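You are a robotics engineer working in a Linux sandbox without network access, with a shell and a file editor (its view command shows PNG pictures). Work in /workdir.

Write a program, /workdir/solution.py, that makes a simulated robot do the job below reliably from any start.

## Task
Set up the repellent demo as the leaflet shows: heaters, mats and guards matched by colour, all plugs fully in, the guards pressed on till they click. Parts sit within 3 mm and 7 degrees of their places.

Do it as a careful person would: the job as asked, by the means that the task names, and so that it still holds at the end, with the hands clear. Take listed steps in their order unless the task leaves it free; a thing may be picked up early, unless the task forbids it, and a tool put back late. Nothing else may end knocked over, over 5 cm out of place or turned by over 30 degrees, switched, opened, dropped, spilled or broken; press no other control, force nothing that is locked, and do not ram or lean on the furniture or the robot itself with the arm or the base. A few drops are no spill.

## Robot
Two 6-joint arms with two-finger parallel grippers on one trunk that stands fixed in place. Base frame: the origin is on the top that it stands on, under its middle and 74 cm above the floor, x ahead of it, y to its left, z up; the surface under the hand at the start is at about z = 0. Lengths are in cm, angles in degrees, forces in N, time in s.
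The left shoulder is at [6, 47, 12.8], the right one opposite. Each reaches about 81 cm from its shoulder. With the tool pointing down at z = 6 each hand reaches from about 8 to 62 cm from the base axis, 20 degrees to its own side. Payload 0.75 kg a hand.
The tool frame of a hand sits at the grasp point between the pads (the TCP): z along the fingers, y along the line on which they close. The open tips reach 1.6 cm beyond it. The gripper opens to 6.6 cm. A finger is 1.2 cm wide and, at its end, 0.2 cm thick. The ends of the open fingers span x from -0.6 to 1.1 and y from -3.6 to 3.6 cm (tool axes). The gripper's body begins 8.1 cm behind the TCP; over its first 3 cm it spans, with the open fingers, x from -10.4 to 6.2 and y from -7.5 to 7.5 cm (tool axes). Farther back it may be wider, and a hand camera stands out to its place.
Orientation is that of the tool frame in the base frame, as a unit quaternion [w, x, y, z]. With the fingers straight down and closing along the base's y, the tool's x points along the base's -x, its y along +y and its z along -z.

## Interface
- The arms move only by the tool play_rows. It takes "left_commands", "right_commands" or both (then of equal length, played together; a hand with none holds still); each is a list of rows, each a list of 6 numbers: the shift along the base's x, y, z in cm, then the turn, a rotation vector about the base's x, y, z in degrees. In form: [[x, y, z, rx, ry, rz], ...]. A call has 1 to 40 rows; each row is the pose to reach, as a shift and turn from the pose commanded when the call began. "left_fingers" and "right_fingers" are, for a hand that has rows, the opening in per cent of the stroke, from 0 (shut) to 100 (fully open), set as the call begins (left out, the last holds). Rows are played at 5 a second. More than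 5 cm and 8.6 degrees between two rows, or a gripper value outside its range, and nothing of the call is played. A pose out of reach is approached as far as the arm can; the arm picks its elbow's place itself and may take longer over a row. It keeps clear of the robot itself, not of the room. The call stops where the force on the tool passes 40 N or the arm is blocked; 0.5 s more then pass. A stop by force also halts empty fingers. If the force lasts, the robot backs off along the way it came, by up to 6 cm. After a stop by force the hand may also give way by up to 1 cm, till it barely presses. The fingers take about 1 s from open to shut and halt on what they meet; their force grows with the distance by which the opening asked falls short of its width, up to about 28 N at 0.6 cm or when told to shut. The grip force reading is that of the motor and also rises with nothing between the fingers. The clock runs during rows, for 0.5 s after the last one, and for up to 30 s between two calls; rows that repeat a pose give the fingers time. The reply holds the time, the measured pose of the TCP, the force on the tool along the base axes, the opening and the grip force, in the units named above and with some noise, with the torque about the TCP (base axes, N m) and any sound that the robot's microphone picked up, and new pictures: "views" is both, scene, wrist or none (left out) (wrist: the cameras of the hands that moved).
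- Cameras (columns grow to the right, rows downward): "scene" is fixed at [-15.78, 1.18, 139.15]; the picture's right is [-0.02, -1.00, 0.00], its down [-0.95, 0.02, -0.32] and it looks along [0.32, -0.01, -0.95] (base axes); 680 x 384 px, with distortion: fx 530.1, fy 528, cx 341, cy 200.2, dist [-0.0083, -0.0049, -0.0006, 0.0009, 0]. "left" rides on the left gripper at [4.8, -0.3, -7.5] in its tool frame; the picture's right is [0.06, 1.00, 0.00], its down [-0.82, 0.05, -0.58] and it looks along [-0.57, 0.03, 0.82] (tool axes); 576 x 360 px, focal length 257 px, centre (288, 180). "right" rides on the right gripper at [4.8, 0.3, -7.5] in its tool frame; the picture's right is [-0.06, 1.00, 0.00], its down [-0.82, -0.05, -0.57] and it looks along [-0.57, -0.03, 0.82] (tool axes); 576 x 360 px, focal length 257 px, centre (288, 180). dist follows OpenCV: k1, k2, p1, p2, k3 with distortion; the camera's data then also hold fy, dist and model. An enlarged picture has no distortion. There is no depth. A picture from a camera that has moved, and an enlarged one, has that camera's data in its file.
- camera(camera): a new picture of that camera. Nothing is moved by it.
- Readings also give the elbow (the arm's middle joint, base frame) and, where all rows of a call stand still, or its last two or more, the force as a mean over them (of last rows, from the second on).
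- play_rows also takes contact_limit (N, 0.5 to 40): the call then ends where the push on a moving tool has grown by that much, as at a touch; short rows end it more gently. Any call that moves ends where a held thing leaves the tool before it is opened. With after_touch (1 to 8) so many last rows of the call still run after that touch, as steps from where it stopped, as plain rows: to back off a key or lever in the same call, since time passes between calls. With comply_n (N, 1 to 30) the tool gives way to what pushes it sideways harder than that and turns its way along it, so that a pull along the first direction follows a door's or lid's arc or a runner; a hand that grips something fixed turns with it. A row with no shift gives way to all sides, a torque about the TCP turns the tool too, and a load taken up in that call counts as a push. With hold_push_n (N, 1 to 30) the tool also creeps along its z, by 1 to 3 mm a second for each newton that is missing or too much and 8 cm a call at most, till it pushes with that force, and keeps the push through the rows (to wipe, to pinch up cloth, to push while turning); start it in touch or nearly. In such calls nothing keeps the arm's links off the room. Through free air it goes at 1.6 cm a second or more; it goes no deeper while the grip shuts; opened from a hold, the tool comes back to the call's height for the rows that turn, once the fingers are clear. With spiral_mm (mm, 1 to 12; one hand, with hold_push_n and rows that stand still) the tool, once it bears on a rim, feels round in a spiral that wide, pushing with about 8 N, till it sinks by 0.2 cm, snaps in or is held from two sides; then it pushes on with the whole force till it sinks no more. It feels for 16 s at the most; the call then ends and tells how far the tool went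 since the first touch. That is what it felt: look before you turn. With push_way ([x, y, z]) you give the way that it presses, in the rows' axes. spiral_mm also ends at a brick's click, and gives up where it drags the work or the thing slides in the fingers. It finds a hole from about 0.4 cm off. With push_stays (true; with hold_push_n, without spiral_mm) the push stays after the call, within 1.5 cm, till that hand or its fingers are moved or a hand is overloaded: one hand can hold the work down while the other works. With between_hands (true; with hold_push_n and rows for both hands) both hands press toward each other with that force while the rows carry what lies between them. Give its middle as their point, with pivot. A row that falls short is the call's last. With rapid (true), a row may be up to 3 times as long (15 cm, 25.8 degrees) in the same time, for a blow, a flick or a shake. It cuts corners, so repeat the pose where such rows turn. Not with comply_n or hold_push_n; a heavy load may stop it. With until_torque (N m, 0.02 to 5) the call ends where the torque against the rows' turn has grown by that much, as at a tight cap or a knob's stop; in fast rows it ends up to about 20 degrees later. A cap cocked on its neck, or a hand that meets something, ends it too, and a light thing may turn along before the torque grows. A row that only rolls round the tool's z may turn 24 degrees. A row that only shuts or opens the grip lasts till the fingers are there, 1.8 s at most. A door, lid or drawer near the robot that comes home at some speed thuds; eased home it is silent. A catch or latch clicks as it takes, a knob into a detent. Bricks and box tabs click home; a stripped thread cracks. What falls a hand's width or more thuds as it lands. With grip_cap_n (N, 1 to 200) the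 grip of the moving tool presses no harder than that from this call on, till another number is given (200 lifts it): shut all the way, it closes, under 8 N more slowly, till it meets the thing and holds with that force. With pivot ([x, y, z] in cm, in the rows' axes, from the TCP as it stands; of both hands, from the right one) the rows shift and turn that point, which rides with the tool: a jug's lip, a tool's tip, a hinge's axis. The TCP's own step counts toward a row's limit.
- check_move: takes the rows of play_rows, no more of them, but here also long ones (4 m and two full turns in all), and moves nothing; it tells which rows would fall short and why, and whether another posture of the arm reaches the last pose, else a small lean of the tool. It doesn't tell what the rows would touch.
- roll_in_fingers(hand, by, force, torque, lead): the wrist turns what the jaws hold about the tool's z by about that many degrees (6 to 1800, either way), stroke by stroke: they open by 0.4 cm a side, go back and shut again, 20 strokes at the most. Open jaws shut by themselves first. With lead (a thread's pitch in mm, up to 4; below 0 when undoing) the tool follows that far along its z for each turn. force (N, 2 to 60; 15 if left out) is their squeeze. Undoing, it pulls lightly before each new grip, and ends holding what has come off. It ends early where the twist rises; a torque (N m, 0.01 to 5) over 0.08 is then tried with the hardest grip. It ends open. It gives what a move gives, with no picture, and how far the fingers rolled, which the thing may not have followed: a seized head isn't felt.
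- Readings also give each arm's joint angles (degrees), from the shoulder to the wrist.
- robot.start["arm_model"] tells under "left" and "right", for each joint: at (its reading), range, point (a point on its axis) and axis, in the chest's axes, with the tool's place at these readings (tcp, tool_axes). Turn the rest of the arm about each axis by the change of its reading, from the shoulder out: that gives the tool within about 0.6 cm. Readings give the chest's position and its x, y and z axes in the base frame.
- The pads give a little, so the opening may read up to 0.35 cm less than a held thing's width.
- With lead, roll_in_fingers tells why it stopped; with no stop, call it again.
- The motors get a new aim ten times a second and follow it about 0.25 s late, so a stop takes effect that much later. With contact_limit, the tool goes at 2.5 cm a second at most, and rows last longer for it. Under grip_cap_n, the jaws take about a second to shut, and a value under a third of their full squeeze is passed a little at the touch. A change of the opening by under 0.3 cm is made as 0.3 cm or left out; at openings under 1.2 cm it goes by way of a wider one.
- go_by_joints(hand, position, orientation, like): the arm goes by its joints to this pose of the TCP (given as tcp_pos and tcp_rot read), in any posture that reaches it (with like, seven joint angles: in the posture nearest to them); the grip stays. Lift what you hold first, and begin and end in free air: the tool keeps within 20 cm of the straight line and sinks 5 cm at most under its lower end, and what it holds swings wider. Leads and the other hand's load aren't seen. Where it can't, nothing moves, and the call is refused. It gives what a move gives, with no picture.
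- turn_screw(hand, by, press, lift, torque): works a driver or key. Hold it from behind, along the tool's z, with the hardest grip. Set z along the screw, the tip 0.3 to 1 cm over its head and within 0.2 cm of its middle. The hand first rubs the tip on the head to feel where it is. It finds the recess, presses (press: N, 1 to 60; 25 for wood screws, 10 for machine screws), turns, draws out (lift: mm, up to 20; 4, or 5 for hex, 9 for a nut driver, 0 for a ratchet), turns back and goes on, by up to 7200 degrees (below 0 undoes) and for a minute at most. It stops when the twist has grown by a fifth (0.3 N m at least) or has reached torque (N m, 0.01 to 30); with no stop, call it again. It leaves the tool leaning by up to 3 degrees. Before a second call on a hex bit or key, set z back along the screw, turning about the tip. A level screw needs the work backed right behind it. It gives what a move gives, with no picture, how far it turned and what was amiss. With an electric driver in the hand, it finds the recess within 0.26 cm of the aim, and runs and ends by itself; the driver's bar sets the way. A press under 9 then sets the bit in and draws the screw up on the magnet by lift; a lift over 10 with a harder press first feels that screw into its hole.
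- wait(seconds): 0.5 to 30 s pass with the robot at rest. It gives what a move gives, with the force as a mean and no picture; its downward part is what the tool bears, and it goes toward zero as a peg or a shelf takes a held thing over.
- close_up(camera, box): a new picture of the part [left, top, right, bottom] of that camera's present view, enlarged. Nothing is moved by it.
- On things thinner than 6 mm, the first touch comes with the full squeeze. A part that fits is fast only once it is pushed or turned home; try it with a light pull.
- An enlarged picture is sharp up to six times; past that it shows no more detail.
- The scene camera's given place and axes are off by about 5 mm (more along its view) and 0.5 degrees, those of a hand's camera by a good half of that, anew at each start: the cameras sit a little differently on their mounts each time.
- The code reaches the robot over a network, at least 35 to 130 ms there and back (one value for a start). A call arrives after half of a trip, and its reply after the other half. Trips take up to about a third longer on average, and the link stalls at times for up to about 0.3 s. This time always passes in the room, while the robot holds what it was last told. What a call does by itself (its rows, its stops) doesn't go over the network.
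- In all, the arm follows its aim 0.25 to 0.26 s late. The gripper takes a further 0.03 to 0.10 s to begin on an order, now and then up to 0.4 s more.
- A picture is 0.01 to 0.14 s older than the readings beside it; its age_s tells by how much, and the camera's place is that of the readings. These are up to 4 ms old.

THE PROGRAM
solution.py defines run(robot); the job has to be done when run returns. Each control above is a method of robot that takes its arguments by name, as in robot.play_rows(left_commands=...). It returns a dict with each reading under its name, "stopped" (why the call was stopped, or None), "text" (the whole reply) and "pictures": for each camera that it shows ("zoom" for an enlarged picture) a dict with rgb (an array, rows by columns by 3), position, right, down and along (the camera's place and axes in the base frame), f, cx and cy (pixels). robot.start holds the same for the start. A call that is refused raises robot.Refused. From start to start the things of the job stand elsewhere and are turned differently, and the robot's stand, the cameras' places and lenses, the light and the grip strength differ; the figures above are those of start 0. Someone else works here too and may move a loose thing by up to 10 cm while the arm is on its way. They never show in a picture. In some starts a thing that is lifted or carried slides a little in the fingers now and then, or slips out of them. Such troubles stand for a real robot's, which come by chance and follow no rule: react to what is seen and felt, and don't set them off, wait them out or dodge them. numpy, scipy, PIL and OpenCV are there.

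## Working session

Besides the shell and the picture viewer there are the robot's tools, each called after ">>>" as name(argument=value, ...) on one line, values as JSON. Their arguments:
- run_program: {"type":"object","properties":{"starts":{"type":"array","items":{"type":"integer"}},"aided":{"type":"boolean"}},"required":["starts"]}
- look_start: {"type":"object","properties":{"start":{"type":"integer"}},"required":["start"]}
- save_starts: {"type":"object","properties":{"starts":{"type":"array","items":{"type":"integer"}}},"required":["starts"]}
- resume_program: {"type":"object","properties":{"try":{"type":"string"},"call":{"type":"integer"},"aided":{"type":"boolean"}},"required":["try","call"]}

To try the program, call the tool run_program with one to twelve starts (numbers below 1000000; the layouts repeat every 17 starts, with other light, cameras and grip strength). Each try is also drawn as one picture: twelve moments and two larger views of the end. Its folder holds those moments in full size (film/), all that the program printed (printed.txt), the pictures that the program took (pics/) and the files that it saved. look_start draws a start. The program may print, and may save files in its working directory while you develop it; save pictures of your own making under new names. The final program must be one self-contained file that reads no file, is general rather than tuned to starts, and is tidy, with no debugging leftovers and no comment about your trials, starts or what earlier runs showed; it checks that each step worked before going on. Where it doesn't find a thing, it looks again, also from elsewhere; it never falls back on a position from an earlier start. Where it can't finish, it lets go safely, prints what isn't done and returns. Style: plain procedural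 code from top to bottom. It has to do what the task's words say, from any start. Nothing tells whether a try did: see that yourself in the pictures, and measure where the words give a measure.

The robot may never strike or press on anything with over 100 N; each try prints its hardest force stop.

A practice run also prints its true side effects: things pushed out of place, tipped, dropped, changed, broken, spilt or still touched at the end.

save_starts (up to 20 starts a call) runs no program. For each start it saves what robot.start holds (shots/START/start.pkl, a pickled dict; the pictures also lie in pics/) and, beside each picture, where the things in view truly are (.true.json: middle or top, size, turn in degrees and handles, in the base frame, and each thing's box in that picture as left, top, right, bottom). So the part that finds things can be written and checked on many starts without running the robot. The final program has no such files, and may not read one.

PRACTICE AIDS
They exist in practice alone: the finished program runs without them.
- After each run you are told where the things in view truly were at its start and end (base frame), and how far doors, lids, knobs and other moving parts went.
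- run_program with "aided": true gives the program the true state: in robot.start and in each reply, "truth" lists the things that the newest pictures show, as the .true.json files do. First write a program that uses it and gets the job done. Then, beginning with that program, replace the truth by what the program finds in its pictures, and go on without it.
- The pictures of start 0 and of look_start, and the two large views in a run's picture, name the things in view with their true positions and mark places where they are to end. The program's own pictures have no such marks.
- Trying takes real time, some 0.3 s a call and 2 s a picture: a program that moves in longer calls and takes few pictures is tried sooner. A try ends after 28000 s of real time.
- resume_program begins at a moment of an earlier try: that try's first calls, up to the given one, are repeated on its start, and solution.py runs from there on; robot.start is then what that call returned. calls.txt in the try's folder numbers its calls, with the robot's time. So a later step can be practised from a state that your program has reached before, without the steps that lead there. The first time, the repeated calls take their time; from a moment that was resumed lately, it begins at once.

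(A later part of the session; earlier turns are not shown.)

```bash
cd /workdir && cat src/45_find.py src/50_plan.py
```

```text
# ---------------------------------------------------------------- finding the things

FURNITURE = ("leaflet", "plug holder", "mat holder")
FLIPS = (np.eye(4), turn(Z, 180), turn(X, 180), turn(Y, 180))
DIRECTIONS = np.array([d for d in itertools.product((-1, 0, 1), repeat=3) if any(d)], float)


def corners(b, grow=0.0):
    return b["middle"] + np.array(list(itertools.product((-1, 1), repeat=3))) * (b["half"] + grow)


def outer_points(name):
    return np.vstack([corners(b) for b in MODELS[name]["boxes"]])


def skin(b):
    """Points on the faces of a box, and the area vector that each stands for."""
    half = b["half"] - 0.1 * b["radius"]
    counts = np.ceil((4 + 0.3 * half.max()) * half / half.max()).astype(int)
    points, areas = [], []
    for k, s in itertools.product(range(3), (-1, 1)):
        steps = [[s] if j == k else (np.arange(counts[j]) + 0.5) / counts[j] * 2 - 1 for j in range(3)]
        face = np.array(list(itertools.product(*steps))) * half + b["middle"]
        points += list(face)
        areas += [s * np.eye(3)[k] * 4 * half.prod() / half[k] / len(face)] * len(face)
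    return np.array(points), np.array(areas)


def paint(mask, view, points):
    """Fill the outline of some points, unless they reach behind the camera."""
    if apply(inv(view["pose"]), points)[:, 2].min() > 1:
        cv2.fillConvexPoly(mask, cv2.convexHull(np.clip(project(view, points), -9000, 9000).astype(np.int32)), 1)


def evidence(view, name):
    """Where the view shows the thing's colour, with all left out that the robot and known things account for."""
    colour = MODELS[name]["boxes"][0]["colour"]
    hidden = view["blind"].copy()
    for other, T in STATE["things"].items():
        for b in MODELS[other]["boxes"] if other != name else ():
            if b["colour"] == colour or other in ("leaflet", "card"):
                paint(hidden, view, apply(T, corners(b, 1.5 if other == "leaflet" else 0.3)))
        for p in MODELS[other]["patches"] if other == "board" else ():
            if p["colour"] == colour:
                paint(hidden, view, apply(T, corners({"middle": p["middle"], "half": np.r_[p["half"], 0]}, 0.3)))
    for x, y, z, radius in view["robot"]:
        paint(hidden, view, np.array([x, y, z]) + radius * unit(DIRECTIONS))
    own = view["maps"][COLOURS.index(colour)]
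    if colour not in TINTS:
        plain = (1 - view["maps"][:len(TINTS)].max(0)) * (1 - hidden)
        light = cv2.medianBlur(view["light"], 3)
        light = light / np.percentile(np.r_[light[(plain > 0.9) & (light > 0.6)][::7], 1], 50 if name != "leaflet" else 30)
        ramp = ([1.12, 1.24], [0, 1]) if colour == "white" else ([0.2, 0.3, 0.62, 0.72], [0, 1, 1, 0])
        own = cv2.medianBlur((plain * np.interp(light, *ramp)).astype(np.float32), 3 if colour == "white" else 5)
    own = cv2.morphologyEx(own, cv2.MORPH_CLOSE, np.ones((21, 21) if name == "leaflet" else (7, 7)))
    own = cv2.GaussianBlur(own * (1 - hidden), (0, 0), 0.7)
    return {**view, "own": own, "blind": hidden, "sums": cv2.integral(own)}


def overlap(name, poses, views):
    """For each pose of the thing: how well its outline and the colour's blotch cover one another, from 0 to 1."""
    body = MODELS[name]["boxes"][0]
    points, areas = skin(body)
    both, either, looks = np.zeros((3, len(poses)))
    for view in views:
        size = np.array(view["own"].shape[::-1])
        local = inv(view["pose"]) @ poses
        middle = local[:, :3, :3] @ body["middle"] + local[:, :3, 3]
        beyond = np.abs(middle[:, :2] + middle[:, 2:] * (view["centre"] - size / 2) / view["focal"]) - middle[:, 2:] * size / 2 / view["focal"]
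        index = np.flatnonzero((middle[:, 2] > 5) & (beyond.max(1) < 1.5 * body["half"].max()))
        at = points @ local[index, :3, :3].transpose(0, 2, 1) + local[index, None, :3, 3]
        depth = np.maximum(at[..., 2], 1)
        pixels = at[..., :2] / depth[..., None] * view["focal"] + view["centre"] + 0.5
        weight = np.maximum(-(areas @ local[index, :3, :3].transpose(0, 2, 1) * at).sum(2), 0) / depth ** 3 * view["focal"].prod()
        seen = weight * in_sight(view, pixels, 0)
        u, v = np.clip(pixels, 0, size - 1).astype(int).transpose(2, 0, 1)
        around = middle[index, None] + (np.linalg.norm(body["half"]) + 0.7) * unit(DIRECTIONS)
        around = np.clip(around[..., :2] / np.maximum(around[..., 2:], 1) * view["focal"] + view["centre"], 0, size).astype(int)
        (u0, v0), (u1, v1) = around.min(1).T, around.max(1).T
        blotch = view["sums"][v1, u1] - view["sums"][v0, u1] - view["sums"][v1, u0] + view["sums"][v0, u0]
        common = np.minimum((seen * view["own"][v, u]).sum(1), blotch)
        share = seen.sum(1) / weight.sum(1)
        trust = share * (middle[index, 2] / view["focal"][0]) ** 1.5
        both[index] += trust * common
        either[index] += trust * (seen.sum(1) + blotch - common)
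        looks[index] += share
    return both / (either + 1e-9) * looks / (looks + 0.7)


def blotches(name, views):
    """Places on the table where the views show about as much of the thing's colour as it has, those seen most often first."""
    body = MODELS[name]["boxes"][0]
    sides = np.sort(2 * body["half"])
    spots = []
    for view in views:
        _, _, stats, centres = cv2.connectedComponentsWithStats((view["own"] > 0.5).astype(np.uint8))
        places = on_level(view, centres[1:], sides[1] / 2)
        area = stats[1:, 4] * (apply(inv(view["pose"]), places)[:, 2] / view["focal"][0]) ** 2
        spots += list(places[(area > 0.15 * sides[0] * sides[2]) & (area < 3 * sides[1] * sides[2])
                             & (np.abs(places[:, :2] - [33, 0]) < [40, 72]).all(1)])
    apart = []
    for spot in sorted(spots, key=lambda spot: -sum(np.linalg.norm(spot - other) < 2.5 for other in spots)):
        if all(np.linalg.norm(spot - other) > 1 + 0.1 * sides[2] for other in apart):
            apart.append(spot)
    return apart


def upended(ups, step=15):
    """All the ways to stand with one of the given own directions up."""
    tips = [turn(unit(np.cross(up, Z)) if angle(up, Z) < 179 else X, angle(up, Z)) for up in np.array(ups, float)]
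    return [turn(Z, yaw) @ tip for tip in tips for yaw in range(0, 360, step)]


def attitudes(name):
    """The own directions that can point up while the thing rests on the table."""
    points = outer_points(name)
    hull = ConvexHull(points)
    areas = np.linalg.norm(np.cross(*(points[hull.simplices[:, k]] - points[hull.simplices[:, 0]] for k in (1, 2))), axis=1)
    return np.unique(-hull.equations[areas > 0.3, :3].round(3) + 0.0, axis=0)


def resting(name, spots, turns):
    """Poses of a thing that touch the table, with its body's middle over one of the spots."""
    middle = MODELS[name]["boxes"][0]["middle"]
    turns = [R @ shift(*-middle) for R in turns]
    return [shift(x, y, -apply(R, outer_points(name))[:, 2].min()) @ R for R in turns for x, y, _ in spots]


def climb(name, views, poses, count, axes=Z):
    """The best of the poses, each shifted and turned about the given base axes till it covers the colour best."""
    body = MODELS[name]["boxes"][0]
    poses = np.array(poses).reshape(-1, 4, 4)
    score = overlap(name, poses, views)
    best = np.argsort(-score)[:count]
    poses, score = poses[best] @ shift(*body["middle"]), score[best]
    for spread in np.geomspace(1, 0.15, 10):
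        tries = np.repeat(poses[:, None], 30, 1)
        tries[..., :3, 3] += RANDOM.normal(0, spread * (0.5 + 0.08 * body["half"].max()), (len(poses), 30, 3))
        tries[..., :3, :3] = Rotation.from_rotvec(RANDOM.normal(0, 0.12 * spread, (30, 3)) * axes).as_matrix() @ tries[..., :3, :3]
        lowest = (tries[..., 2, :3] @ (corners(body) - body["middle"]).T).min(-1) + tries[..., 2, 3]
        tries[..., 2, 3] += np.clip(lowest, *(0, 0) if name in FURNITURE else (-0.4, 9)) - lowest
        scores = overlap(name, tries.reshape(-1, 4, 4) @ shift(*-body["middle"]), views).reshape(-1, 30)
        better = scores.max(1) > score
        poses[better], score = tries[better, scores[better].argmax(1)], np.maximum(score, scores.max(1))
    return [poses[k] @ shift(*-body["middle"]) for k in np.argsort(-score)]


def occluders(name):
    """The known things that may hide a part of this one."""
    return [(MODELS[other], T) for other, T in STATE["things"].items() if other not in (name, "unseen")]


def lay(name, T, views, slack, reaches=(10, 5, 3)):
    """Fit a thing's edges to the views; gives the pose and the share of the edges that each view bears out."""
    model, others = MODELS[name], occluders(name)
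    views = [view for view in views if len(visible_edges(model, T, view)["index"]) > 12]
    found = fit(model, T, views, slack, reaches, others)
    each = [fit(model, found["pose"], [view], (0.3, 0.3, 0.3, 1, 1, 1), (4, 3), others) for view in views]
    return found["pose"], joint_share(each)


def distinct(name, poses, distance, degrees):
    """The poses without those that nearly repeat an earlier one."""
    middle, kept = shift(*MODELS[name]["boxes"][0]["middle"]), []
    for T in poses:
        gaps = [gap(T @ middle @ flip, other @ middle) for other in kept for flip in FLIPS]
        if all(apart > distance or turned > degrees for apart, turned in gaps):
            kept.append(T)
    return kept


def seats(name):
    """Where the mat holder has a seat for this thing."""
    if "mat holder" not in STATE["things"]:
        return []
    places = [shift(x, -2.8, 1.5) for x in (-5.5, 0, 5.5)] if name.endswith("mat") else [shift(0, 3.5, 0.4)] * (name == "card")
    return [STATE["things"]["mat holder"] @ flip @ place for flip in FLIPS[:2] for place in places]


def possible(name, T):
    """Whether a thing can be in this pose: not sunk into the table, not in or under the leaflet, and a mat not on its long edge."""
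    if "leaflet" in STATE["things"]:
        along, behind, _ = apply(inv(STATE["things"]["leaflet"]) @ T, MODELS[name]["boxes"][0]["middle"])
        if abs(along) < MODELS["leaflet"]["boxes"][0]["half"][0] + 1.2 and behind > -1.2:
            return False
    return apply(T, outer_points(name))[:, 2].min() > -1.2 and not (name.endswith("mat") and abs(T[2, 0]) > 0.8)


def candidates(name, views):
    """The likeliest poses of a thing in views of the whole table, each with its merit, the best first."""
    shown = [evidence(view, name) for view in views]
    if name == "leaflet":
        spots = list(itertools.product(range(45, 80, 4), range(-32, 33, 4), [0]))
        turns = [turn(Z, yaw) @ turn(X, -28) for yaw in range(-130, -49, 10)]
    else:
        spots, turns = blotches(name, shown), upended([Z] if name in FURNITURE else [X, Y, Z])
    poses = distinct(name, climb(name, shown, resting(name, spots, turns), 20), 3, 180)[:3]
    if name not in FURNITURE:
        poses += [climb(name, shown, resting(name, [spot], turns), 3)[0] for spot in spots[:1]]
        poses = [T for T in distinct(name, poses, 3, 180) if possible(name, T) or name.endswith("mat")]
    seated = np.array(seats(name)).reshape(-1, 4, 4)
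    if overlap(name, seated, shown).max(initial=0) > 0.2:
        poses = [seated[overlap(name, seated, shown).argmax()]]
    standing = name in FURNITURE or (name == "card" and len(poses) == 1 and poses[0][2, 2] > 0.98)
    laid = [lay(name, T, views, (1, 1, 0.02, 0.1, 0.1, 8) if standing else (0.5, 0.5, 0.5, 4, 4, 4)) for T in poses]
    return sorted([(share * overlap(name, T[None], shown)[0] ** 0.5, T) for T, share in laid], key=lambda item: -item[0])


def worth(found):
    """How convincing a fit is."""
    return found["share"] * found["count"] / (found["count"] + 15)


def closest_pose(name, views, guess):
    """The pose, in any attitude near a guess, that close views bear out best, and its share of edges."""
    model, others = MODELS[name], occluders(name)
    middle = shift(*model["boxes"][0]["middle"])
    shown, spot = [evidence(view, name) for view in views], [(guess @ middle)[:3, 3]]
    poses, slack = [guess], (1, 1, 0.3, 1, 1, 12)
    if name != "card":
        slack = (1, 1, 1, 12, 12, 12)
        slanted = [up for up in itertools.product(range(-2, 3), range(3), range(-2, 3)) if np.abs(up).max() == 2]
        for ups, count, axes in (([X], 3, Z), ([Y], 3, Z), ([Z], 4, Z), (slanted, 14, 1)):
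            poses += distinct(name, climb(name, shown, resting(name, spot, upended(ups)), 4 * count, axes), 1, 12)[:count]
        poses += [T @ middle @ FLIPS[2] @ inv(middle) for T in poses]
        lying = resting(name, spot, upended([up for up in attitudes(name) if up[0] > 0 or (up[0] == 0 and up[1] >= 0)], 20))
        lying = [fit(model, slide(model, T, views[0], 36, others), views[:1], (1, 1, 1, 5, 5, 5), (10, 4), others) for T in lying]
        poses += [found["pose"] for found in sorted(lying, key=worth)[-8:]]
    results = []
    for view in views:
        fits = [fit(model, slide(model, T, view, 12, others), [view], slack, (12, 6, 3), others) for T in poses]
        for found in sorted(fits, key=worth)[-5:]:
            each = [fit(model, slide(model, found["pose"], other, 14, others), [other], (0.4, 0.4, 0.4, 2, 2, 2), (8, 5, 3), others)
                    for other in views]
            results.append((mean_pose([r["pose"] for r in each]), joint_share(each)))
    return max([result for result in results if possible(name, result[0])], key=lambda item: item[1], default=(guess, 0))


def righted(name, T, views):
    """Of the poses that look alike, the one with a mat's or the card's top up and the card's print to the front."""
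    middle = shift(*MODELS[name]["boxes"][0]["middle"])
    if name.endswith(("mat", "card")) and T[2, 2] < 0:
        T = T @ middle @ FLIPS[2] @ inv(middle)
    if name.endswith(("mat", "card")) and angle(T[:3, 2], Z) < 5:
        T = level(T @ middle, (T @ middle)[2, 3]) @ inv(middle)
        T = next((level(T, seat[2, 3]) for seat in seats(name) if gap(seat, T)[0] < 1.5), T)
    if name == "card":
        face, vote = apply(T, list(itertools.product(np.linspace(-6.5, 6.5, 20), [0], np.linspace(5, 11, 12)))), 0
        for view in views:
            dark, bright = np.percentile(sample(view["light"], project(view, face)[None]), (30, 93))
            vote -= unit(apply(inv(T @ middle), view["pose"][:3, 3]))[1] ** 3 * np.clip(bright / dark - 1.9, -0.6, 0.6)
        T = T @ FLIPS[int(vote < 0)]
    return T


def mean_pose(poses):
    return poses[0] @ pose_of(np.mean([six_of(inv(poses[0]) @ T) for T in poses], 0))


def joint_share(fits):
    """The share of the visible edges that were found, over several fits."""
    return sum(r["count"] for r in fits) / (sum(r["count"] / (r["share"] + 1e-6) for r in fits) + 8)


def inspect(name, guess):
    """Look at a thing closely from several sides; if it is there, gives the hand that looks at it."""
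    body = MODELS[name]["boxes"][0]
    centre, radius = apply(guess, body["middle"]), np.linalg.norm(body["half"])
    hand = HANDS[int(centre[1] < 0)]
    make_room(hand)
    open_fingers(hand)
    choices = viewpoints(hand, centre, 22 + radius, (15, 35, 50), (-60, 0, 60))
    choices = [T for T in choices if len(visible_edges(MODELS[name], guess, view_from(hand, T), occluders(name))["index"])
               > 0.6 * len(visible_edges(MODELS[name], guess, view_from(hand, T))["index"])]
    choices.sort(key=lambda T: np.abs(unit((view_from(hand, T)["pose"][:3, 3] - centre) @ guess[:3, :3])).min() < 0.3)
    views, share = [], 0
    while choices and len(views) < 4 and (len(views) < 2 or share < 0.72):
        views += look_from(hand, choices, centre + (radius + 4) * unit(DIRECTIONS), 0)
        sight = expected_view(hand)["pose"][:3, 3] - centre
        choices = [T for T in choices[1:] if angle(view_from(hand, T)["pose"][:3, 3] - centre, sight) > 38]
        if len(views) > 1 or (views and not choices):
            pose, share = closest_pose(name, views, guess)
            print("  inspect", name, [view["id"] for view in views], round(share, 2), pose[:3, 3], "tilt", round(angle(pose[:3, 2], Z)))  #DBG
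            if share < 0.3:
                break
    if share > 0.58:
        STATE["things"][name] = righted(name, pose, views)
        return hand
    return None


def survey():
    """Find the rough poses of all things that are not in their places yet."""
    things = STATE["things"]
    for hand in HANDS:
        make_room(hand)
    things["unseen"] = np.eye(4)
    views = overview()
    groups = [FURNITURE[:1], FURNITURE[1:], ["card"], *([f"{scent} {kind}" for kind in ("heater", "guard", "mat")] for scent in SCENTS), ["cover"]]
    for name in set(things) - set(STATE["done"]) - {"board"}:
        del things[name]
    for group in groups:
        pending = [name for name in group if name not in STATE["done"]]
        while pending:
            found = {name: candidates(name, views) for name in pending}
            name = max(pending, key=lambda name: found[name][0][0] if found[name] else 0)
            STATE["leads"][name] = [T for merit, T in found[name] if merit > 0.08]
            if found[name] and found[name][0][0] > (0.3 if name.endswith(("heater", "guard")) else 0.15):
                things[name] = found[name][0][1]
            pending.remove(name)
    for name in STEPS:
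        if name not in things and STATE["leads"].get(name):
            inspect(name, STATE["leads"][name][0])


def locate(name):
    """Make sure of a thing's pose: where it was last seen, or else wherever a new survey shows it."""
    things = STATE["things"]
    for again in (False, True, True):
        if again:
            survey()
        guesses = [things[name]] if name in things else []
        for guess in guesses + STATE["leads"].pop(name, [])[len(guesses):]:
            hand = inspect(name, guess)
            if hand:
                return hand
    raise Trouble(f"the {name} was not found")

# ---------------------------------------------------------------- planning the grasps

# How far each kind of thing sinks from its first touch to its seat.
SINK = {"cover": BLADE, "heater": BLADE, "mat": 2.0, "guard": 0.8, "card": 1.7}
# How high over its seat each kind of thing is clear of what it is fitted to.
ABOVE = {**SINK, "guard": 2.5}
# Pinches: the thing's axis that the fingers close on, its width there, the point between them,
# how far the fingertips go past that point, and a price for the less handy ones.
PINCHES = {
    "cover": [(Y, 0.8, (0, 0, 1.25), 0.4, 0), (X, 2.6, (0, 0, 1.25), 0.4, 1), (X, 3.6, (0, 0, 0.15), 0.4, 4), (Y, 3.2, (0, 0, 0.15), 0.4, 4)],
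    "heater": [(Y, 5.2, (0, 0, 2), 0.8, 0), (X, 4.4, (0, 0, 2), 0.8, 0.5), (Y, 5.2, (0, 0, 1.8), -0.6, 3), (X, 4.4, (0, 0, 1.8), -0.8, 3),
               (Z, 3.4, (0, 1.7, 1.7), 0, 4), (Z, 3.4, (0, -1.7, 1.7), 0, 4)],
    "mat": [(Y, 0.3, (0, 0, 3.2), 0.35, 0)],
    "guard": [(Y, 1.8, (0, 0, 1.9), 0.45, 0), (X, 3.6, (0, 0, 1.9), 0.4, 0), (Z, 2.9, (0, 0, 1.45), 0.4, 3),
              (Y, 1.8, (0, 0, 0.8), 0.45, 6), (X, 3.6, (0, 0, 0.8), 0.4, 6)],
    "card": [(Y, 0.3, (0, 0, 11.3), 0.9, 0)],
}
# The own directions that may point up when a thing is set down on the table.
RESTS = {
    "cover": [(s * x, s * y, z) for x, y, z in ((0, 0.76, 0.65), (0.81, 0, 0.59), (0.95, 0, -0.3), (0, 0.8, -0.6)) for s in (-1, 1)],
    "heater": [X, -X, Y, -Y],
    "guard": [Z, Y, -Y],
}


def kind_of(name):
    return name.split()[-1]


def on_board(name):
    """The thing's place in the board's frame."""
    kind = kind_of(name)
    if kind == "card":
        return shift(0, RAIL_Y, RAIL_TOP - SINK[kind])
    height = STRIP_TOP + (COLLAR_TOP - SINK[kind] if kind in ("mat", "guard") else 0)
    return shift(SOCKETS["spare" if kind == "cover" else name.split()[0]], 0, height)


def places(name):
    """The poses in which the thing is in its place."""
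    return [STATE["things"]["board"] @ on_board(name) @ flip for flip in FLIPS[:1 if name == "card" else 2]]


def lies_flat(name):
    return kind_of(name) == "mat" and abs(STATE["things"][name][2, 1]) > 0.97


def odd_pinches(name):
    """Pinches all over a thing, for where it lies too cramped for the handy ones; for a fallen mat, just over its long edges."""
    if lies_flat(name):
        return [(X, 2.2, (0, aside, 3), 0.3, 8) for aside in (-0.7, 0.7)]
    spots = {(k, 2 * b["half"][k], *(b["middle"] + np.maximum(b["half"] - 0.55, 0) * np.roll([0, u, v], k)))
             for b in MODELS[name]["boxes"][:2] for k, u, v in itertools.product(range(3), (-1, 0, 1), (-1, 0, 1))}
    return [(np.eye(3)[k], width, point, 0.3, 8) for k, width, *point in sorted(spots) if width < 5.3]


def grasps(name, pinches, gape, step):
    """The ways for a hand to hold a thing, each with the tool's pose in the thing's frame; the fingers open wider than it by the gape."""
    itself, found = boxes_of([(MODELS[name], np.eye(4))]), []
    for (axis, width, point, past, price), pitch, roll in itertools.product(pinches, range(0, 360, step), (0, 180)):
        ahead = X if axis[2] else -Z
        G = shift(*point) @ turn(axis, pitch) @ frame(np.cross(axis, ahead), axis, ahead, np.zeros(3)) @ turn(Z, roll) @ shift(-0.3, 0, past - 1.6)
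        opening = min(width + gape, 6.6)
        sweep = np.vstack([placed(G @ shift(z=-back), hand_balls(apart)) for back, apart in ((0, width + 0.3), (0, opening), (1.5, opening))])
        if clearances(sweep, itself, -np.inf).min() > 0.05 and (past > 0.2 or pitch % 15 == 0):
            found += [{"hand": hand, "pose": G, "width": width, "opening": opening, "price": price, "tilt": angle(G[:3, 2], -Z)} for hand in HANDS]
    return found


def strain(hand, T, opening, room, rise):
    """A price for having the tool at this pose and for coming to it; infinite where that can't be done."""
    if T[2, 2] > -0.45:
        return np.inf
    fingers, least = hand_balls(opening)[:2 * len(FINGER)], np.full(3, np.inf)
    for pose in (T, T @ shift(z=-3.5), raised(T, rise), T @ shift(z=-1.75)):
        joints = joints_for(hand, pose)
        least = np.minimum(least, [spare(joints), clearances(placed(pose, fingers), room).min(), np.inf])
        least[2] = min(least[2], arm_clearance(hand, joints, PALM, room)) if (least[:2] > (2, 0.1)).all() else 0
        if least[2] < 0.5:
            return np.inf
    failures = sum((np.array(gap(T, failed)) < (3, 22)).all() for failed in STATE["failed"])
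    return (np.array([6, 0.4, 2]) / least).sum() + 4 * failures ** 2


def price_at(pose, grasp, rooms):
    """The price of taking a thing from this pose, or of putting it there, with a grasp."""
    return strain(grasp["hand"], pose @ grasp["pose"], grasp["opening"], rooms[grasp["hand"]], 3.5)


def cheapest(pose, options, key, rooms, bar):
    """Of grasps sorted by one of their prices, the one for which that and its price at this pose add up to least, under the bar."""
    best = None
    for grasp in options:
        if grasp[key] + 1 >= bar:
            break
        price = grasp[key] + price_at(pose, grasp, rooms)
        if price < bar:
            bar, best = price, grasp
    return bar, best


def price_the_fit(name, grasp, rooms):
    """Note in a grasp the price of fitting the thing to its place with it, and the thing's pose there."""
    hand, rise, seats = grasp["hand"], ABOVE[kind_of(name)] + 1.4, places(name)
    prices = [strain(hand, seat @ grasp["pose"], grasp["width"] + 1, rooms[hand], rise) if grasp["tilt"] < 56 else np.inf for seat in seats]
    grasp.update(fit=min(prices) + (grasp["tilt"] / 25) ** 2 + grasp["price"], seat=seats[np.argmin(prices)])


def stops(name, more_ups=()):
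    """Poses in which the thing may be set down on its way: on free parts of the table, or a mat in a free slot."""
    kind = kind_of(name)
    if kind == "mat":
        return [T for other in STEPS if kind_of(other) == "mat" and other not in STATE["done"] + [name] for T in places(other)]
    spots = np.array(list(itertools.product(range(12, 50, 4), range(-36, 37, 4), [9], [0])), float)
    room = surroundings("left", [name], alone=True)
    free = clearances(spots, {**room, "half": room["half"] + np.tile([0, 0, 9], len(room["radius"]))})
    chosen = []
    for spot in spots[np.argsort(np.abs(spots[:, 1]) / 12 - np.minimum(free, 8))]:
        if free[(spots == spot).all(1)][0] > 5 and all(np.linalg.norm(spot - other) > 11 for other in chosen):
            chosen.append(spot)
    return resting(name, [spot[:3] for spot in chosen[:7]], upended([*RESTS[kind], *more_ups], 30)) if kind in RESTS else []


def moves_with(name, options, waysides):
    """The moves that these grasps allow, straight to the thing's place or to one of the waysides, each with its price."""
    rooms = {hand: surroundings(hand, [name], alone=True) for hand in HANDS}
    for grasp in options:
        price_the_fit(name, grasp, rooms)
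        grasp["take"] = price_at(STATE["things"][name], grasp, rooms) + grasp["price"]
    moves = [(grasp["take"] + grasp["fit"] - grasp["price"], grasp, grasp["seat"], True) for grasp in options]
    moves = [move for move in moves if move[0] < np.inf]
    firsts, seconds = (sorted(options, key=lambda grasp: grasp[key]) for key in ("take", "fit"))
    for stop in waysides:
        bar = min([move[0] for move in moves], default=np.inf) - 3
        first, grasp = cheapest(stop, firsts, "take", rooms, bar - 2)
        if grasp:
            rest, second = cheapest(stop, seconds, "fit", rooms, bar - first)
            rest = rest if second else 50 + abs(stop[1, 3]) + angle(stop[:3, 2], Z)
            moves.append((first + rest + 3, grasp, stop, False))
    return moves


def plan(name):
    """The next move for a thing: a grasp, the pose to take it to, and whether that is its place."""
    handy = grasps(name, PINCHES[kind_of(name)], 3.7 if name == "card" else 1.8, 5)
    moves = moves_with(name, handy, stops(name))
    if not moves:
        moves = moves_with(name, handy + grasps(name, odd_pinches(name), 1.0, 10), stops(name, [STATE["things"][name][2, :3]]))
    if not moves:
        raise Trouble(f"there is no way to take the {name}")
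    STATE["price"] = min(move[0] for move in moves)  #DBG
    return min(moves, key=lambda move: move[0])[1:]


STEPS = ["cover", *(f"{scent} {kind}" for kind in ("heater", "mat", "guard") for scent in SCENTS), "card"]
```

```bash
cd /workdir && cat src/60_handle.py src/70_run.py; cat exp/r4.py exp/log.py mkresume.py
```

```text
# ---------------------------------------------------------------- handling

TIP = np.array([0.3, 0, 1.6])
# Where a thing is pinched, in the tool's frame, and how far it may shift and turn there.
PINCH, PINCH_SLACK = shift(0.3, 0, 1.1), (0.2, 0.1, 0.2, 0.5, 3, 0.5)
CLICKING = ("cover", "heater", "guard")
# Where the shut fingers can press on a thing, in its own frame.
TOPS = {"cover": (0, 0, 1.9), "heater": (0, 1.4, HEATER_TOP), "guard": (0, 0, 2.9)}


def refit(model, starts, views, slack, others, reach=16, about=np.eye(4)):
    """The best fit of a model near one of the given poses."""
    fits = [fit(model, start, views, slack, (10, 5, 3), others, T, about)
            for T in starts for start in [T] + [slide(model, T, view, reach, others) for view in views]]
    return max(fits, key=worth)


def confirm(hand, name):
    """Look at a thing that lies before the hand, and correct its pose."""
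    things = STATE["things"]
    view = look(hand, apply(things[name], outer_points(name)), 40)
    slack = (0.4, 0.4, 0.4, 0.2, 0.2, 2) if things[name][2, 2] > 0.999 else (0.4, 0.4, 0.4, 1, 1, 1)
    middle = shift(*MODELS[name]["boxes"][0]["middle"])
    reach = int(min(36, 0.8 * view["focal"][0] / gap(view["pose"], things[name] @ middle)[0]))
    found = refit(MODELS[name], [things[name]], [view], slack, occluders(name), reach, middle)
    print("   confirm", view["id"], round(found["share"], 2), row_between(things[name], found["pose"]))  #DBG
    if found["share"] < 0.5 or found["count"] < 12:
        raise Trouble(f"the {name} is not where it was")
    things[name] = found["pose"]


def holding(hand):
    """Whether the fingers still have what they took."""
    arm = ARMS[hand]
    return bool(arm["load"]) and arm["opening"] > arm["grasp"]["width"] - min(0.6, 0.75 * arm["grasp"]["width"])


def check_hold(hand):
    if not holding(hand):
        raise Trouble(f"the {ARMS[hand]['load']} slipped out of the fingers")


def squared(grip, grasp):
    """A thing's pose in the tool's frame, set midway between the pads and flat against them."""
    return inv(grasp["pose"] @ pose_of(six_of(inv(grip @ grasp["pose"])) * [1, 0, 1, 0, 1, 0]))


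def take(hand, name, grasp):
    """Pick a thing up."""
    arm, things = ARMS[hand], STATE["things"]
    make_room(hand)
    set_fingers(hand, grasp["opening"])
    before = things[name] @ grasp["pose"] @ shift(z=-3.5)
    travel(hand, stand_off(hand, before, [before @ shift(z=-3.5), raised(before, 3)]))
    confirm(hand, name)
    glide(hand, things[name] @ grasp["pose"] @ shift(z=-3.5))
    confirm(hand, name)
    goal = things[name] @ grasp["pose"]
    for back, within in ((2.5, 0.2), (0.7, 0.15)):
        glide(hand, goal @ shift(z=-back))
        settle(hand, goal @ shift(z=-back), TIP, within, 3)
    settle(hand, goal, TIP)
    print("   at grasp", miss_at(hand, goal, TIP), arm["force"])  #DBG
    if np.linalg.norm(miss_at(hand, goal, TIP)[:3]) > 0.5:
        raise Trouble(f"the fingers met something on their way to the {name}")
    if lies_flat(name):
        lower(hand, goal, TIP, -1)
    play(hand, [arm["aim"]] * 8, 0)
    print("   closed", arm["opening"], miss_at(hand, goal, TIP), arm["force"])  #DBG
    if abs(arm["opening"] - grasp["width"] + 0.1) > min(0.45, grasp["width"] / 2):
        set_fingers(hand, grasp["opening"])
        raise Trouble(f"the {name} was not gripped as planned")
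    arm.update(load=name, grasp=grasp, origin=things[name], grip=squared(inv(tool_pose(hand)) @ things.pop(name), grasp))
    for height in (0.8, 2, 3.5):
        glide(hand, raised(goal, height), 0.3)
    print("   lifted", arm["opening"], arm["force"])  #DBG
    check_hold(hand)


def insight(name, pose, view):
    """What a view tells about a thing's pose, as an inverse covariance; the camera's own place is not quite sure."""
    slope = visible_edges(MODELS[name], pose, view, occluders(name))["slope"]
    sharpness = 16 * slope.T @ slope / (len(slope) + 30)
    return sharpness @ np.linalg.inv(np.eye(6) + np.diag([0.04, 0.04, 0.04, 0.3, 0.3, 0.3]) ** 2 @ sharpness)


def post_watch(hand, views):
    """Bring the other hand to where its camera adds most to the views of the held thing's foot; tells whether it got there."""
    arm, watcher, tool = ARMS[hand], other_hand(hand), tool_pose(hand)
    name, pose = arm["load"], tool @ arm["grip"]
    points = outer_points(name)
    feet = np.array([np.r_[axis, np.radians(np.cross(p, axis))] for p in points[points[:, 2] < points[:, 2].min() + 0.01] for axis in (X, Y)])
    known = stiffness_of(PINCH_SLACK, inv(arm["grip"]) @ PINCH) + sum(insight(name, pose, view) for view in views)
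    palm, spot, choices = boxes_of([], placed(tool, PALM)), pose[:3, 3] + Z, []
    for T in [T for distance in (20, 27, 35) for T in viewpoints(watcher, spot, distance, (38, 53, 68), (-40, 0, 40))]:
        view = view_from(watcher, T)
        view["blind"] = view["blind"].copy()
        mask_fingers(view, tool, arm["opening"])
        eye = view["pose"][:3, 3]
        new = all(angle(eye - spot, earlier["pose"][:3, 3] - spot) > 30 for earlier in views[1:])
        if new and clearances(np.linspace([*spot, 1], [*eye, 1], 20), palm).min() > 0:
            choices.append((np.trace(feet @ np.linalg.solve(known + insight(name, pose, view), feet.T)) / len(feet), T))
    for _, T in sorted(choices, key=lambda item: item[0])[:8]:
        way = route(watcher, T, 4)
        if way:
            print("    post", round(_ ** 0.5, 3), view_from(watcher, T)["pose"][:3, 3] - spot)  #DBG
            follow(watcher, way)
            return True
    return False


def assembly():
    """The board and the heaters in it, as one shape."""
    boxes, patches = list(BOARD["boxes"]), list(BOARD["patches"])
    for name in [name for name in STATE["done"] if kind_of(name) == "heater"]:
        boxes += [{**b, "middle": apply(on_board(name), b["middle"])} for b in MODELS[name]["boxes"][:2]]
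        patches += [{**p, "middle": apply(on_board(name), p["middle"])} for p in MODELS[name]["patches"]]
    return shape(boxes, patches, spacing=0.25)


def view_of_seat(camera, name, pose, seat):
    """A view of a thing at its seat, with the camera's place corrected by how it sees the board."""
    things, other = STATE["things"], other_hand(camera)
    view = look(camera, np.vstack([apply(pose, outer_points(name)), apply(seat, 5 * unit(DIRECTIONS))]), 25)
    if apply(inv(view["pose"]), tool_pose(other)[:3, 3])[2] > 12:
        mask_fingers(view, tool_pose(other), ARMS[other]["opening"])
    others = [(MODELS[thing], T) for thing, T in {**things, name: pose}.items()
              if thing != "board" and (kind_of(thing) != "heater" or thing not in STATE["done"])]
    found = refit(assembly(), [things["board"]], [view], (0.3, 0.3, 0.3, 0.4, 0.4, 0.4), others, 30, inv(things["board"]) @ seat)
    print("    host", view["id"], round(found["share"], 2), round(found["count"]), row_between(seat, found["pose"] @ inv(things["board"]) @ seat))  #DBG
    view["fix"] = things["board"] @ inv(found["pose"])
    view["pose"] = view["fix"] @ view["pose"]
    view["tools"] = {hand: tool_pose(hand) for hand in HANDS}
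    return view


def watch(hand, seat):
    """Views of the held thing over its seat, from its own hand and from up to two places of the other."""
    arm = ARMS[hand]
    views = [view_of_seat(hand, arm["load"], tool_pose(hand) @ arm["grip"], seat)]
    while len(views) < 3 and post_watch(hand, views):
        views.append(view_of_seat(other_hand(hand), arm["load"], tool_pose(hand) @ arm["grip"], seat))
    return views


def sight(hand, views, seat):
    """See how the held thing stands to its seat; gives the pose of the tool that would have it there.

    An arm at rest creeps, so each view is moved along with the tool to where that is now.
    """
    arm = ARMS[hand]
    check_hold(hand)
    name, grip = arm["load"], squared(arm["grip"], arm["grasp"])
    tool, pinch = views[0]["fix"] @ tool_pose(hand), inv(grip) @ PINCH
    views = [{**view, "pose": tool @ inv(views[0]["fix"] @ view["tools"][hand]) @ view["pose"]} for view in views]
    found = refit(MODELS[name], [tool @ shift(y=aside) @ grip for aside in (-0.13, 0, 0.13)], views, PINCH_SLACK, occluders(name), 16, pinch)
    if found["share"] < 0.66:
        slid = [tool @ PINCH @ turn(Y, degrees) @ shift(z=out) @ inv(pinch) for degrees in range(-24, 25, 8) for out in (-0.5, 0, 0.5)]
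        other = refit(MODELS[name], slid, views, PINCH_SLACK, occluders(name), 24, pinch)
        found = other if worth(other) > worth(found) + 0.08 else found
    print("    held", round(found["share"], 2), round(found["count"]), "slid", six_of(inv(tool @ PINCH) @ found["pose"] @ pinch), "off", row_between(seat, found["pose"]))  #DBG
    STATE.setdefault("dbg", []).append((name, "board", [(v["id"], v["pose"]) for v in views], found["pose"], STATE["things"]["board"]))  #DBG
    if found["share"] > 0.4:
        arm["grip"] = inv(tool) @ found["pose"]
    return inv(views[0]["fix"]) @ seat @ inv(arm["grip"])


def lower(hand, goal, point, guided):
    """Go down in small steps till something resists, and give the height that is left over the goal.

    Under the height from which the thing is guided by its seat, the tool is no longer steered sideways.
    """
    for _ in range(40):
        miss = miss_at(hand, goal, point)
        if miss[2] > 1 or ARMS[hand]["force"][2] > TOUCH:
            break
        nudge(hand, np.r_[0.3 * miss[:2] * (-miss[2] > guided), -0.15, 0, 0, 0], point)
        print("     lower", miss_at(hand, goal, point), ARMS[hand]["force"])  #DBG
    return -miss_at(hand, goal, point)[2]


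def ease(hand, point):
    """Take most of the pressure off what the tool bears on, without pulling at it."""
    for _ in range(8):
        if ARMS[hand]["force"][2] > TOUCH:
            bear(hand, point, TOUCH - 3)


def push(hand, point, most):
    """Press down, harder and harder up to a force, till a click is heard; then ease off."""
    start, force = apply(tool_pose(hand), point), TOUCH
    for _ in range(16):
        sunk = (start - apply(tool_pose(hand), point))[2]
        if clicked() or sunk > 1.2 or ARMS[hand]["force"][2] > most - 1:
            break
        force = min(max(force, ARMS[hand]["force"][2]) + 4, most + 1)
        reply = bear(hand, point, force)
        print("     push", round(force), round(sunk, 2), ARMS[hand]["force"], reply.get("heard"))  #DBG
        if reply["stopped"]:
            break
    ease(hand, point)


def let_go(hand):
    """Open the fingers and back away from the thing."""
    arm = ARMS[hand]
    STATE["things"][arm["load"]] = tool_pose(hand) @ arm["grip"]
    arm["load"] = None
    play(hand, [arm["aim"]] * 5, min(arm["grasp"]["width"] + 1.2, 6.6))
    glide(hand, raised(tool_pose(hand) @ shift(z=-1.2), 2.4), 0.4)


def set_down(hand, pose):
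    """Put the held thing on the table."""
    goal = pose @ inv(ARMS[hand]["grip"])
    travel(hand, stand_off(hand, raised(goal, 3.5), [raised(goal, 5)]), 0.7)
    check_hold(hand)
    glide(hand, raised(goal, 1.8))
    settle(hand, raised(goal, 1.0), TIP, 0.15)
    lower(hand, goal, TIP, 0.3)
    check_hold(hand)
    let_go(hand)


def enter(hand, goal, point):
    """Lower the held thing into its seat, trying round about where it meets the rim; tells whether it went in."""
    arm = ARMS[hand]
    kind = kind_of(arm["load"])
    settle(hand, raised(goal, ABOVE[kind] + 0.8), point, 0.15)
    first = RANDOM.uniform(0, 360)
    for count, aside in enumerate((0, 0, 0.1, 0.1, 0.13, 0.16, 0.2)):
        aim = shift(*apply(turn(Z, first + 137.5 * count), aside * X)) @ goal
        hover(hand, raised(aim, SINK[kind] + 0.45), point)
        clear = arm["aim"]
        if lower(hand, aim, point, SINK[kind] - 0.2) < SINK[kind] - 0.4 or clicked():
            return True
        print("  blocked", arm["load"], miss_at(hand, goal, point))  #DBG
        check(hand, play(hand, [raised(clear, height) for height in (0, 0.5, 0)]))
    return False


def insert(hand, seat):
    """Fit the held thing into a seat on the board and let go of it; gives the cameras that see it."""
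    arm = ARMS[hand]
    name = arm["load"]
    kind, goal = kind_of(name), seat @ inv(arm["grip"])
    over = raised(goal, ABOVE[kind] + 1.4)
    travel(hand, stand_off(hand, over, [raised(over, 1.8), raised(over, 1)]), 0.7)
    for _ in range(3):
        check_hold(hand)
        glide(hand, raised(goal, ABOVE[kind] + 1.4))
        views = watch(hand, seat)
        cameras = [hand, other_hand(hand)][:len(views)]
        goal = sight(hand, views, seat)
        point = apply(arm["grip"], outer_points(name)[:, 2].min() * Z)
        if enter(hand, goal, point):
            goal = sight(hand, [view_of_seat(camera, name, tool_pose(hand) @ arm["grip"], seat) for camera in cameras], seat)
            miss = miss_at(hand, goal, point)
            if clicked() or (-miss[2] < SINK[kind] - 0.35 and np.linalg.norm(miss[:2]) < 0.65 and np.linalg.norm(miss[3:]) < 7):
                push(hand, point, HARDEST if kind in CLICKING else TOUCH + 4)
                let_go(hand)
                return cameras
        print("  not in", name)  #DBG
        ease(hand, point)
        glide(hand, raised(tool_pose(hand), max(ABOVE[kind] + 0.7 + miss_at(hand, goal, point)[2], 0.5)), 0.3)
    raise Trouble(f"the {name} doesn't go in")


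def press(name, seat):
    """Press a thing home with the shut fingers; gives the camera that sees it."""
    rooms = {hand: surroundings(hand, [name], alone=True) for hand in HANDS}
    choices = [(hand, lean, seat @ flip @ shift(*TOPS[kind_of(name)]) @ turn(Z, yaw) @ turn(Y, 180 - lean) @ shift(*-TIP))
               for hand in HANDS for flip in FLIPS[:2] for yaw in range(0, 360, 30) for lean in range(-45, 46, 15)]
    prices = [strain(hand, T, 0, rooms[hand], 3.5) + (lean / 15) ** 2 for hand, lean, T in choices]
    if min(prices) == np.inf:
        raise Trouble(f"there is no way to press the {name}")
    hand, _, goal = choices[np.argmin(prices)]
    make_room(hand)
    set_fingers(hand, 0)
    travel(hand, stand_off(hand, raised(goal, 3.5), [raised(goal, 5)]))
    glide(hand, raised(goal, 2))
    goal = inv(view_of_seat(hand, name, seat, seat)["fix"]) @ goal
    settle(hand, raised(goal, 0.8), TIP, 0.12)
    lower(hand, goal, TIP, 0.2)
    push(hand, TIP, HARDEST + 2)
    glide(hand, raised(tool_pose(hand), 3.5), 0.4)
    return [hand]


def height_in_seat(name, seat, cameras):
    """How far a thing that has been let go of is seen to stand above its seat."""
    views = [view_of_seat(camera, name, seat, seat) for camera in cameras]
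    found = refit(MODELS[name], [seat, raised(seat, 0.6)], views, (0.1, 0.1, 0.3, 1.5, 1.5, 1.5), occluders(name))
    off = row_between(seat, found["pose"])
    print("  seated", name, round(found["share"], 2), off, clicked())  #DBG
    STATE.setdefault("dbg", []).append((name, "board", [(v["id"], v["pose"]) for v in views], found["pose"], STATE["things"]["board"]))  #DBG
    if found["share"] < 0.45 or np.linalg.norm(off[:2]) > 0.4 or np.linalg.norm(off[3:]) > 7:
        raise Trouble(f"the {name} is not seen in its seat")
    STATE["things"][name] = raised(seat, max(off[2], 0))
    return off[2]


def bring(name):
    """Take a thing to its place, by way of other places where it has to be gripped anew.

    Gives its pose there and the cameras that see it.
    """
    for _ in range(4):
        if not any(arm["load"] for arm in ARMS.values()):
            hand = locate(name)
            for seat in places(name):
                if (np.array(gap(seat, STATE["things"][name])) < (0.5, 8)).all():
                    return seat, [hand]
            grasp, goal, final = STATE["move"] = plan(name)
            print(" plan", name, grasp["hand"], "width", grasp["width"], "tilt", round(grasp["tilt"]), "final", final, round(STATE["price"], 1), "call", len(LOG))  #DBG
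            STATE["tried"] = STATE["things"][name] @ grasp["pose"]
            take(grasp["hand"], name, grasp)
        grasp, goal, final = STATE["move"]
        STATE["tried"] = goal @ grasp["pose"]
        if final:
            return goal, insert(grasp["hand"], goal)
        (insert if kind_of(name) == "mat" else set_down)(grasp["hand"], goal)
    raise Trouble(f"the {name} could not be brought within reach of its place")


def place(name):
    """Fit a thing to the board, and make sure by ear or by eye that it is fully in."""
    seat, cameras = bring(name)
    if not clicked():
        height = height_in_seat(name, seat, cameras)
        if kind_of(name) in CLICKING:
            print("no click", name)  #DBG
            cameras = press(name, seat)
            height = 0 if clicked() else height_in_seat(name, seat, cameras)
        if height > (0.08 if kind_of(name) in CLICKING else 0.25):
            raise Trouble(f"the {name} is not fully in")
    STATE["things"][name] = seat
    STATE["done"].append(name)

# ---------------------------------------------------------------- the job

def spare_place(hand):
    """A pose in which the held thing can be left."""
    arm = ARMS[hand]
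    name, room = arm["load"], surroundings(hand, alone=True)
    poses = [arm["origin"]] + stops(name)
    prices = [strain(hand, T @ inv(arm["grip"]), arm["grasp"]["opening"], room, 3.5) for T in poses]
    return poses[np.argmin(prices)]


def back_off(hand):
    """Take a hand that is low, or that holds something, up and out of touch."""
    arm, tool = ARMS[hand], tool_pose(hand)
    if arm["load"] and not holding(hand):
        arm["load"] = None
    if tool[2, 3] < 15 or arm["load"]:
        back = tool @ shift(z=-4)
        glide(hand, stand_off(hand, tool, [raised(tool, 4), back] if arm["load"] else [back, raised(tool, 4)]), 0.4)


def clear_hands(keep=()):
    """Put down whatever is held, unless it is of a kind to keep, and take the empty hands out of the way."""
    for hand in HANDS:
        back_off(hand)
    for hand, arm in ARMS.items():
        if arm["load"]:
            park(other_hand(hand))
            if kind_of(arm["load"]) in keep:
                return
            set_down(hand, spare_place(hand))
    for hand in HANDS:
        make_room(hand)


def attempt(step, *arguments):
    """Do a step, and after each mishap clear the hands and begin it anew; tells whether it was done."""
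    STATE.update(heard="", failed=[])
    for count in range(7):
        STATE["tried"] = np.eye(4)
        try:
            if count:
                clear_hands(("mat", "card") if count != 3 else ())
            step(*arguments)
            return True
        except Exception as trouble:
            if not isinstance(trouble, (Trouble, STATE["robot"].Refused)): import traceback; print("BUG", traceback.format_exc())  #DBG
            print(f"Trouble: {trouble}.")
            STATE["failed"].append(STATE["tried"])
    return False


def press_again():
    """Press once more on all fitted plugs, on a heater by way of its guard where it has one."""
    done = STATE["done"]
    for name in done:
        if kind_of(name) in CLICKING and (kind_of(name) != "heater" or name.replace("heater", "guard") not in done):
            attempt(press, name, STATE["things"][name])


def review():
    """Take a last look at the board from the front, and strike off what is not seen in its place."""
    things = STATE["things"]
    hand = HANDS[int(things["board"][1, 3] < 0)]
    choices = viewpoints(hand, apply(things["board"], 6 * Z), 36, (25, 40))
    choices.sort(key=lambda T: angle(apply(inv(things["board"]), view_from(hand, T)["pose"][:3, 3]), 4 * Z - 3 * Y))
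    for view in look_from(hand, choices):
        others = [(MODELS[name], things[name]) for name in STATE["done"]]
        view["pose"] = things["board"] @ inv(place_board(view, things["board"], others=others)["pose"]) @ view["pose"]
        for name in list(STATE["done"]):
            found = fit(MODELS[name], things[name], [view], (0.1, 0.1, 0.1, 1, 1, 1), (4, 3), occluders(name))
            shown = len(visible_edges(MODELS[name], things[name], view, occluders(name))["index"])
            whole = len(visible_edges(MODELS[name], things[name], {**view, "blind": 0 * view["blind"]})["index"])
            print("  review", view["id"], name, round(found["share"], 2), round(shown / (whole + 1), 2))  #DBG
            if shown > 0.6 * whole and found["share"] < 0.3:
                STATE["done"].remove(name)


def run(robot):
    set_up(robot)
    if attempt(calibrate) and attempt(survey):
        for name in STEPS:
            if not attempt(place, name):
                break
            if STATE["heard"].count("pop") > max(STATE["heard"].count("snap") - (kind_of(name) in CLICKING), 0):
                press_again()
    if attempt(clear_hands) and STATE["done"]:
        attempt(review)
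    missing = [name for name in STEPS if name not in STATE["done"]]
    print("Not in place: " + ", ".join(missing) + "." if missing else "The demo is set up.")

def resumed(robot):
    name="iris mat"; hand=[h for h in HANDS if ARMS[h]["load"]][0]
    STATE.setdefault("heard","")
    glide(hand, raised(tool_pose(hand), 3))
    glide(hand, shift(-9,7,0)@tool_pose(hand))
    set_fingers(hand,2); set_fingers(hand,0)
    clear_hands()
    print(attempt(place, name))
    attempt(clear_hands)

import pickle, time, builtins, copy
LOG=[]; VIEWS=[]; SNAP=[]; _out=open('trace.txt','w')
def print(*a,**k):
    builtins.print(f'[{len(LOG)}]',*a,file=_out,flush=True)
    if not str(a[0]).startswith(' '): builtins.print(*a)
class Logged:
    def __init__(s,r): s._r=r; s.start=r.start; s.Refused=r.Refused
    def __getattr__(s,n):
        f=getattr(s._r,n)
        def g(**kw):
            SNAP.append(({h:{k:v for k,v in a.items() if k!='lens'} for h,a in ARMS.items()},{k:copy.copy(v) for k,v in STATE.items() if k not in('robot','dbg','scene')}))
            r=f(**kw); LOG.append((n,kw,{k:v for k,v in r.items() if k!='pictures'})); return r
        return g
_make_view=make_view
def make_view(picture,pose):
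    v=_make_view(picture,pose); v['id']=len(VIEWS)
    VIEWS.append(dict(call=len(LOG),pic={**picture,'rgb':cv2.imencode('.jpg',picture['rgb'],[1,97])[1]},pose=pose,things=dict(STATE['things']),arms={h:dict(a) for h,a in ARMS.items()}))
    for a in VIEWS[-1]['arms'].values(): a.pop('lens',None)
    return v
np.set_printoptions(precision=2,suppress=True,linewidth=200)
_run=globals().get('main') or run
def run(robot):
    try: _run(Logged(robot))
    finally: pickle.dump(LOG,open('log.pkl','wb')); pickle.dump(VIEWS,open('views.pkl','wb')); pickle.dump(STATE.get('dbg'),open('dbg.pkl','wb')); pickle.dump((SNAP,{h:a.get('lens') for h,a in ARMS.items()},{k:v for k,v in STATE.get('scene',{}).items() if k in('focal','centre','pose','blind')}),open('snap.pkl','wb'))
# usage: ./py mkresume.py RUN CALL exp/file.py  -> solution.py that restores the state after that call; file defines resumed(robot)
from dev import *
import base64, zlib, os, subprocess
run,call,exp=sys.argv[1],int(sys.argv[2]),sys.argv[3]
if os.path.exists(run+'/snap.pkl'):
    S,lens,scene=pickle.load(open(run+'/snap.pkl','rb')); arms,st=S[min(call,len(S)-1)]
else:
    class R: pass
    R.start=pickle.load(open('shots/9/start.pkl','rb')); set_up(R)
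    V=views(run); d=[v for v in V if v['call']<=call][-1]; assert d['call']==call,d['call']
    lens={}
    for h in HANDS:
        v=next(w for w in map(getview,V[5:]) if w['cam']==h and w['focal'][0]<300); lens[h]={k:v[k] for k in('focal','centre','blind')}
    v=next(getview(x) for x in V if 'dist' in x['pic']); scene={k:v[k] for k in('focal','centre','blind')}; scene['pose']=[x for x in V if 'dist' in x['pic']][-1]['pose']
    arms=d['arms']; st=dict(things=d['things'],leads={},clicks=0,done=[n for n in STEPS if n in d['things'] and False])
for h in HANDS: arms[h]['lens']=lens[h]
st['scene']=scene
blob=base64.b64encode(zlib.compress(pickle.dumps((arms,st)))).decode()
open('tmp/res.py','w').write(open(exp).read()+f'''
def main(robot):
    import base64, zlib, pickle
    arms,st=pickle.loads(zlib.decompress(base64.b64decode("{blob}")))
    for h in HANDS: ARMS[h].update(arms[h])
    STATE.update(st,robot=robot)
    resumed(robot)
''')
subprocess.run(['./build','tmp/res.py']); print(st['done'])
```

```bash
cd /workdir && ./py mkresume.py runs/030_start61 551 exp/r4.py
```

```text
1970 solution.py
['cover', 'lemon heater', 'iris heater', 'rose heater', 'lemon mat']
```

>>> resume_program(try="030_start61", call=551)

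```text
start 61: the program ran to its end; ended at 1183 s after 196 calls; force stops 0; side effects: none; picture: runs/032_start61/film.png
truly, at the start (base frame, cm): lemon repellent mat middle [40.3, -34.0, 3.3], turned -78.0 degrees; iris repellent mat middle [37.9, -23.3, 3.3], turned -78.0 degrees; rose repellent mat middle [39.1, -28.6, 3.3], turned -78.0 degrees; scent card middle [45.2, -27.3, 6.7], turned -78.0 degrees; lemon heater middle [18.4, 21.8, 2.2], turned -53.0 degrees; lemon guard middle [22.8, -26.2, 0.9], turned -11.0 degrees; iris heater middle [54.5, 22.1, 2.2], turned -81.0 degrees; iris guard middle [11.3, -27.7, 0.9], turned 23.0 degrees; rose heater middle [24.4, 46.8, 2.2], turned 86.0 degrees; rose guard middle [8.2, -18.7, 0.9], turned 156.0 degrees; socket cover middle [47.6, 1.2, 1.8], turned -97.0 degrees; plug holder middle [32.0, 30.0, 1.2], turned -90.0 degrees; mat holder middle [41.8, -28.0, 1.3], turned -78.0 degrees; leaflet middle [63.7, -6.2, 13.3], turned -97.0 degrees
truly, at the end (base frame, cm): lemon repellent mat middle [32.0, 11.7, 8.2], turned -90.0 degrees; iris repellent mat middle [32.0, 3.9, 8.2], turned 90.0 degrees; rose repellent mat middle [39.0, -28.6, 3.3], turned -78.0 degrees; scent card middle [45.1, -27.3, 6.7], turned -78.0 degrees; lemon heater middle [32.0, 11.7, 5.5], turned 90.0 degrees; lemon guard middle [22.8, -26.2, 0.9], turned -11.0 degrees; iris heater middle [32.0, 3.9, 5.5], turned 90.0 degrees; iris guard middle [11.3, -27.7, 0.9], turned 23.0 degrees; rose heater middle [32.0, -11.7, 5.5], turned 90.0 degrees; rose guard middle [8.2, -18.7, 0.9], turned 156.0 degrees; socket cover middle [32.0, -3.9, 4.4], turned -90.0 degrees; plug holder middle [32.0, 30.0, 1.2], turned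 -90.0 degrees; mat holder middle [41.8, -28.0, 1.3], turned -78.0 degrees
True
```

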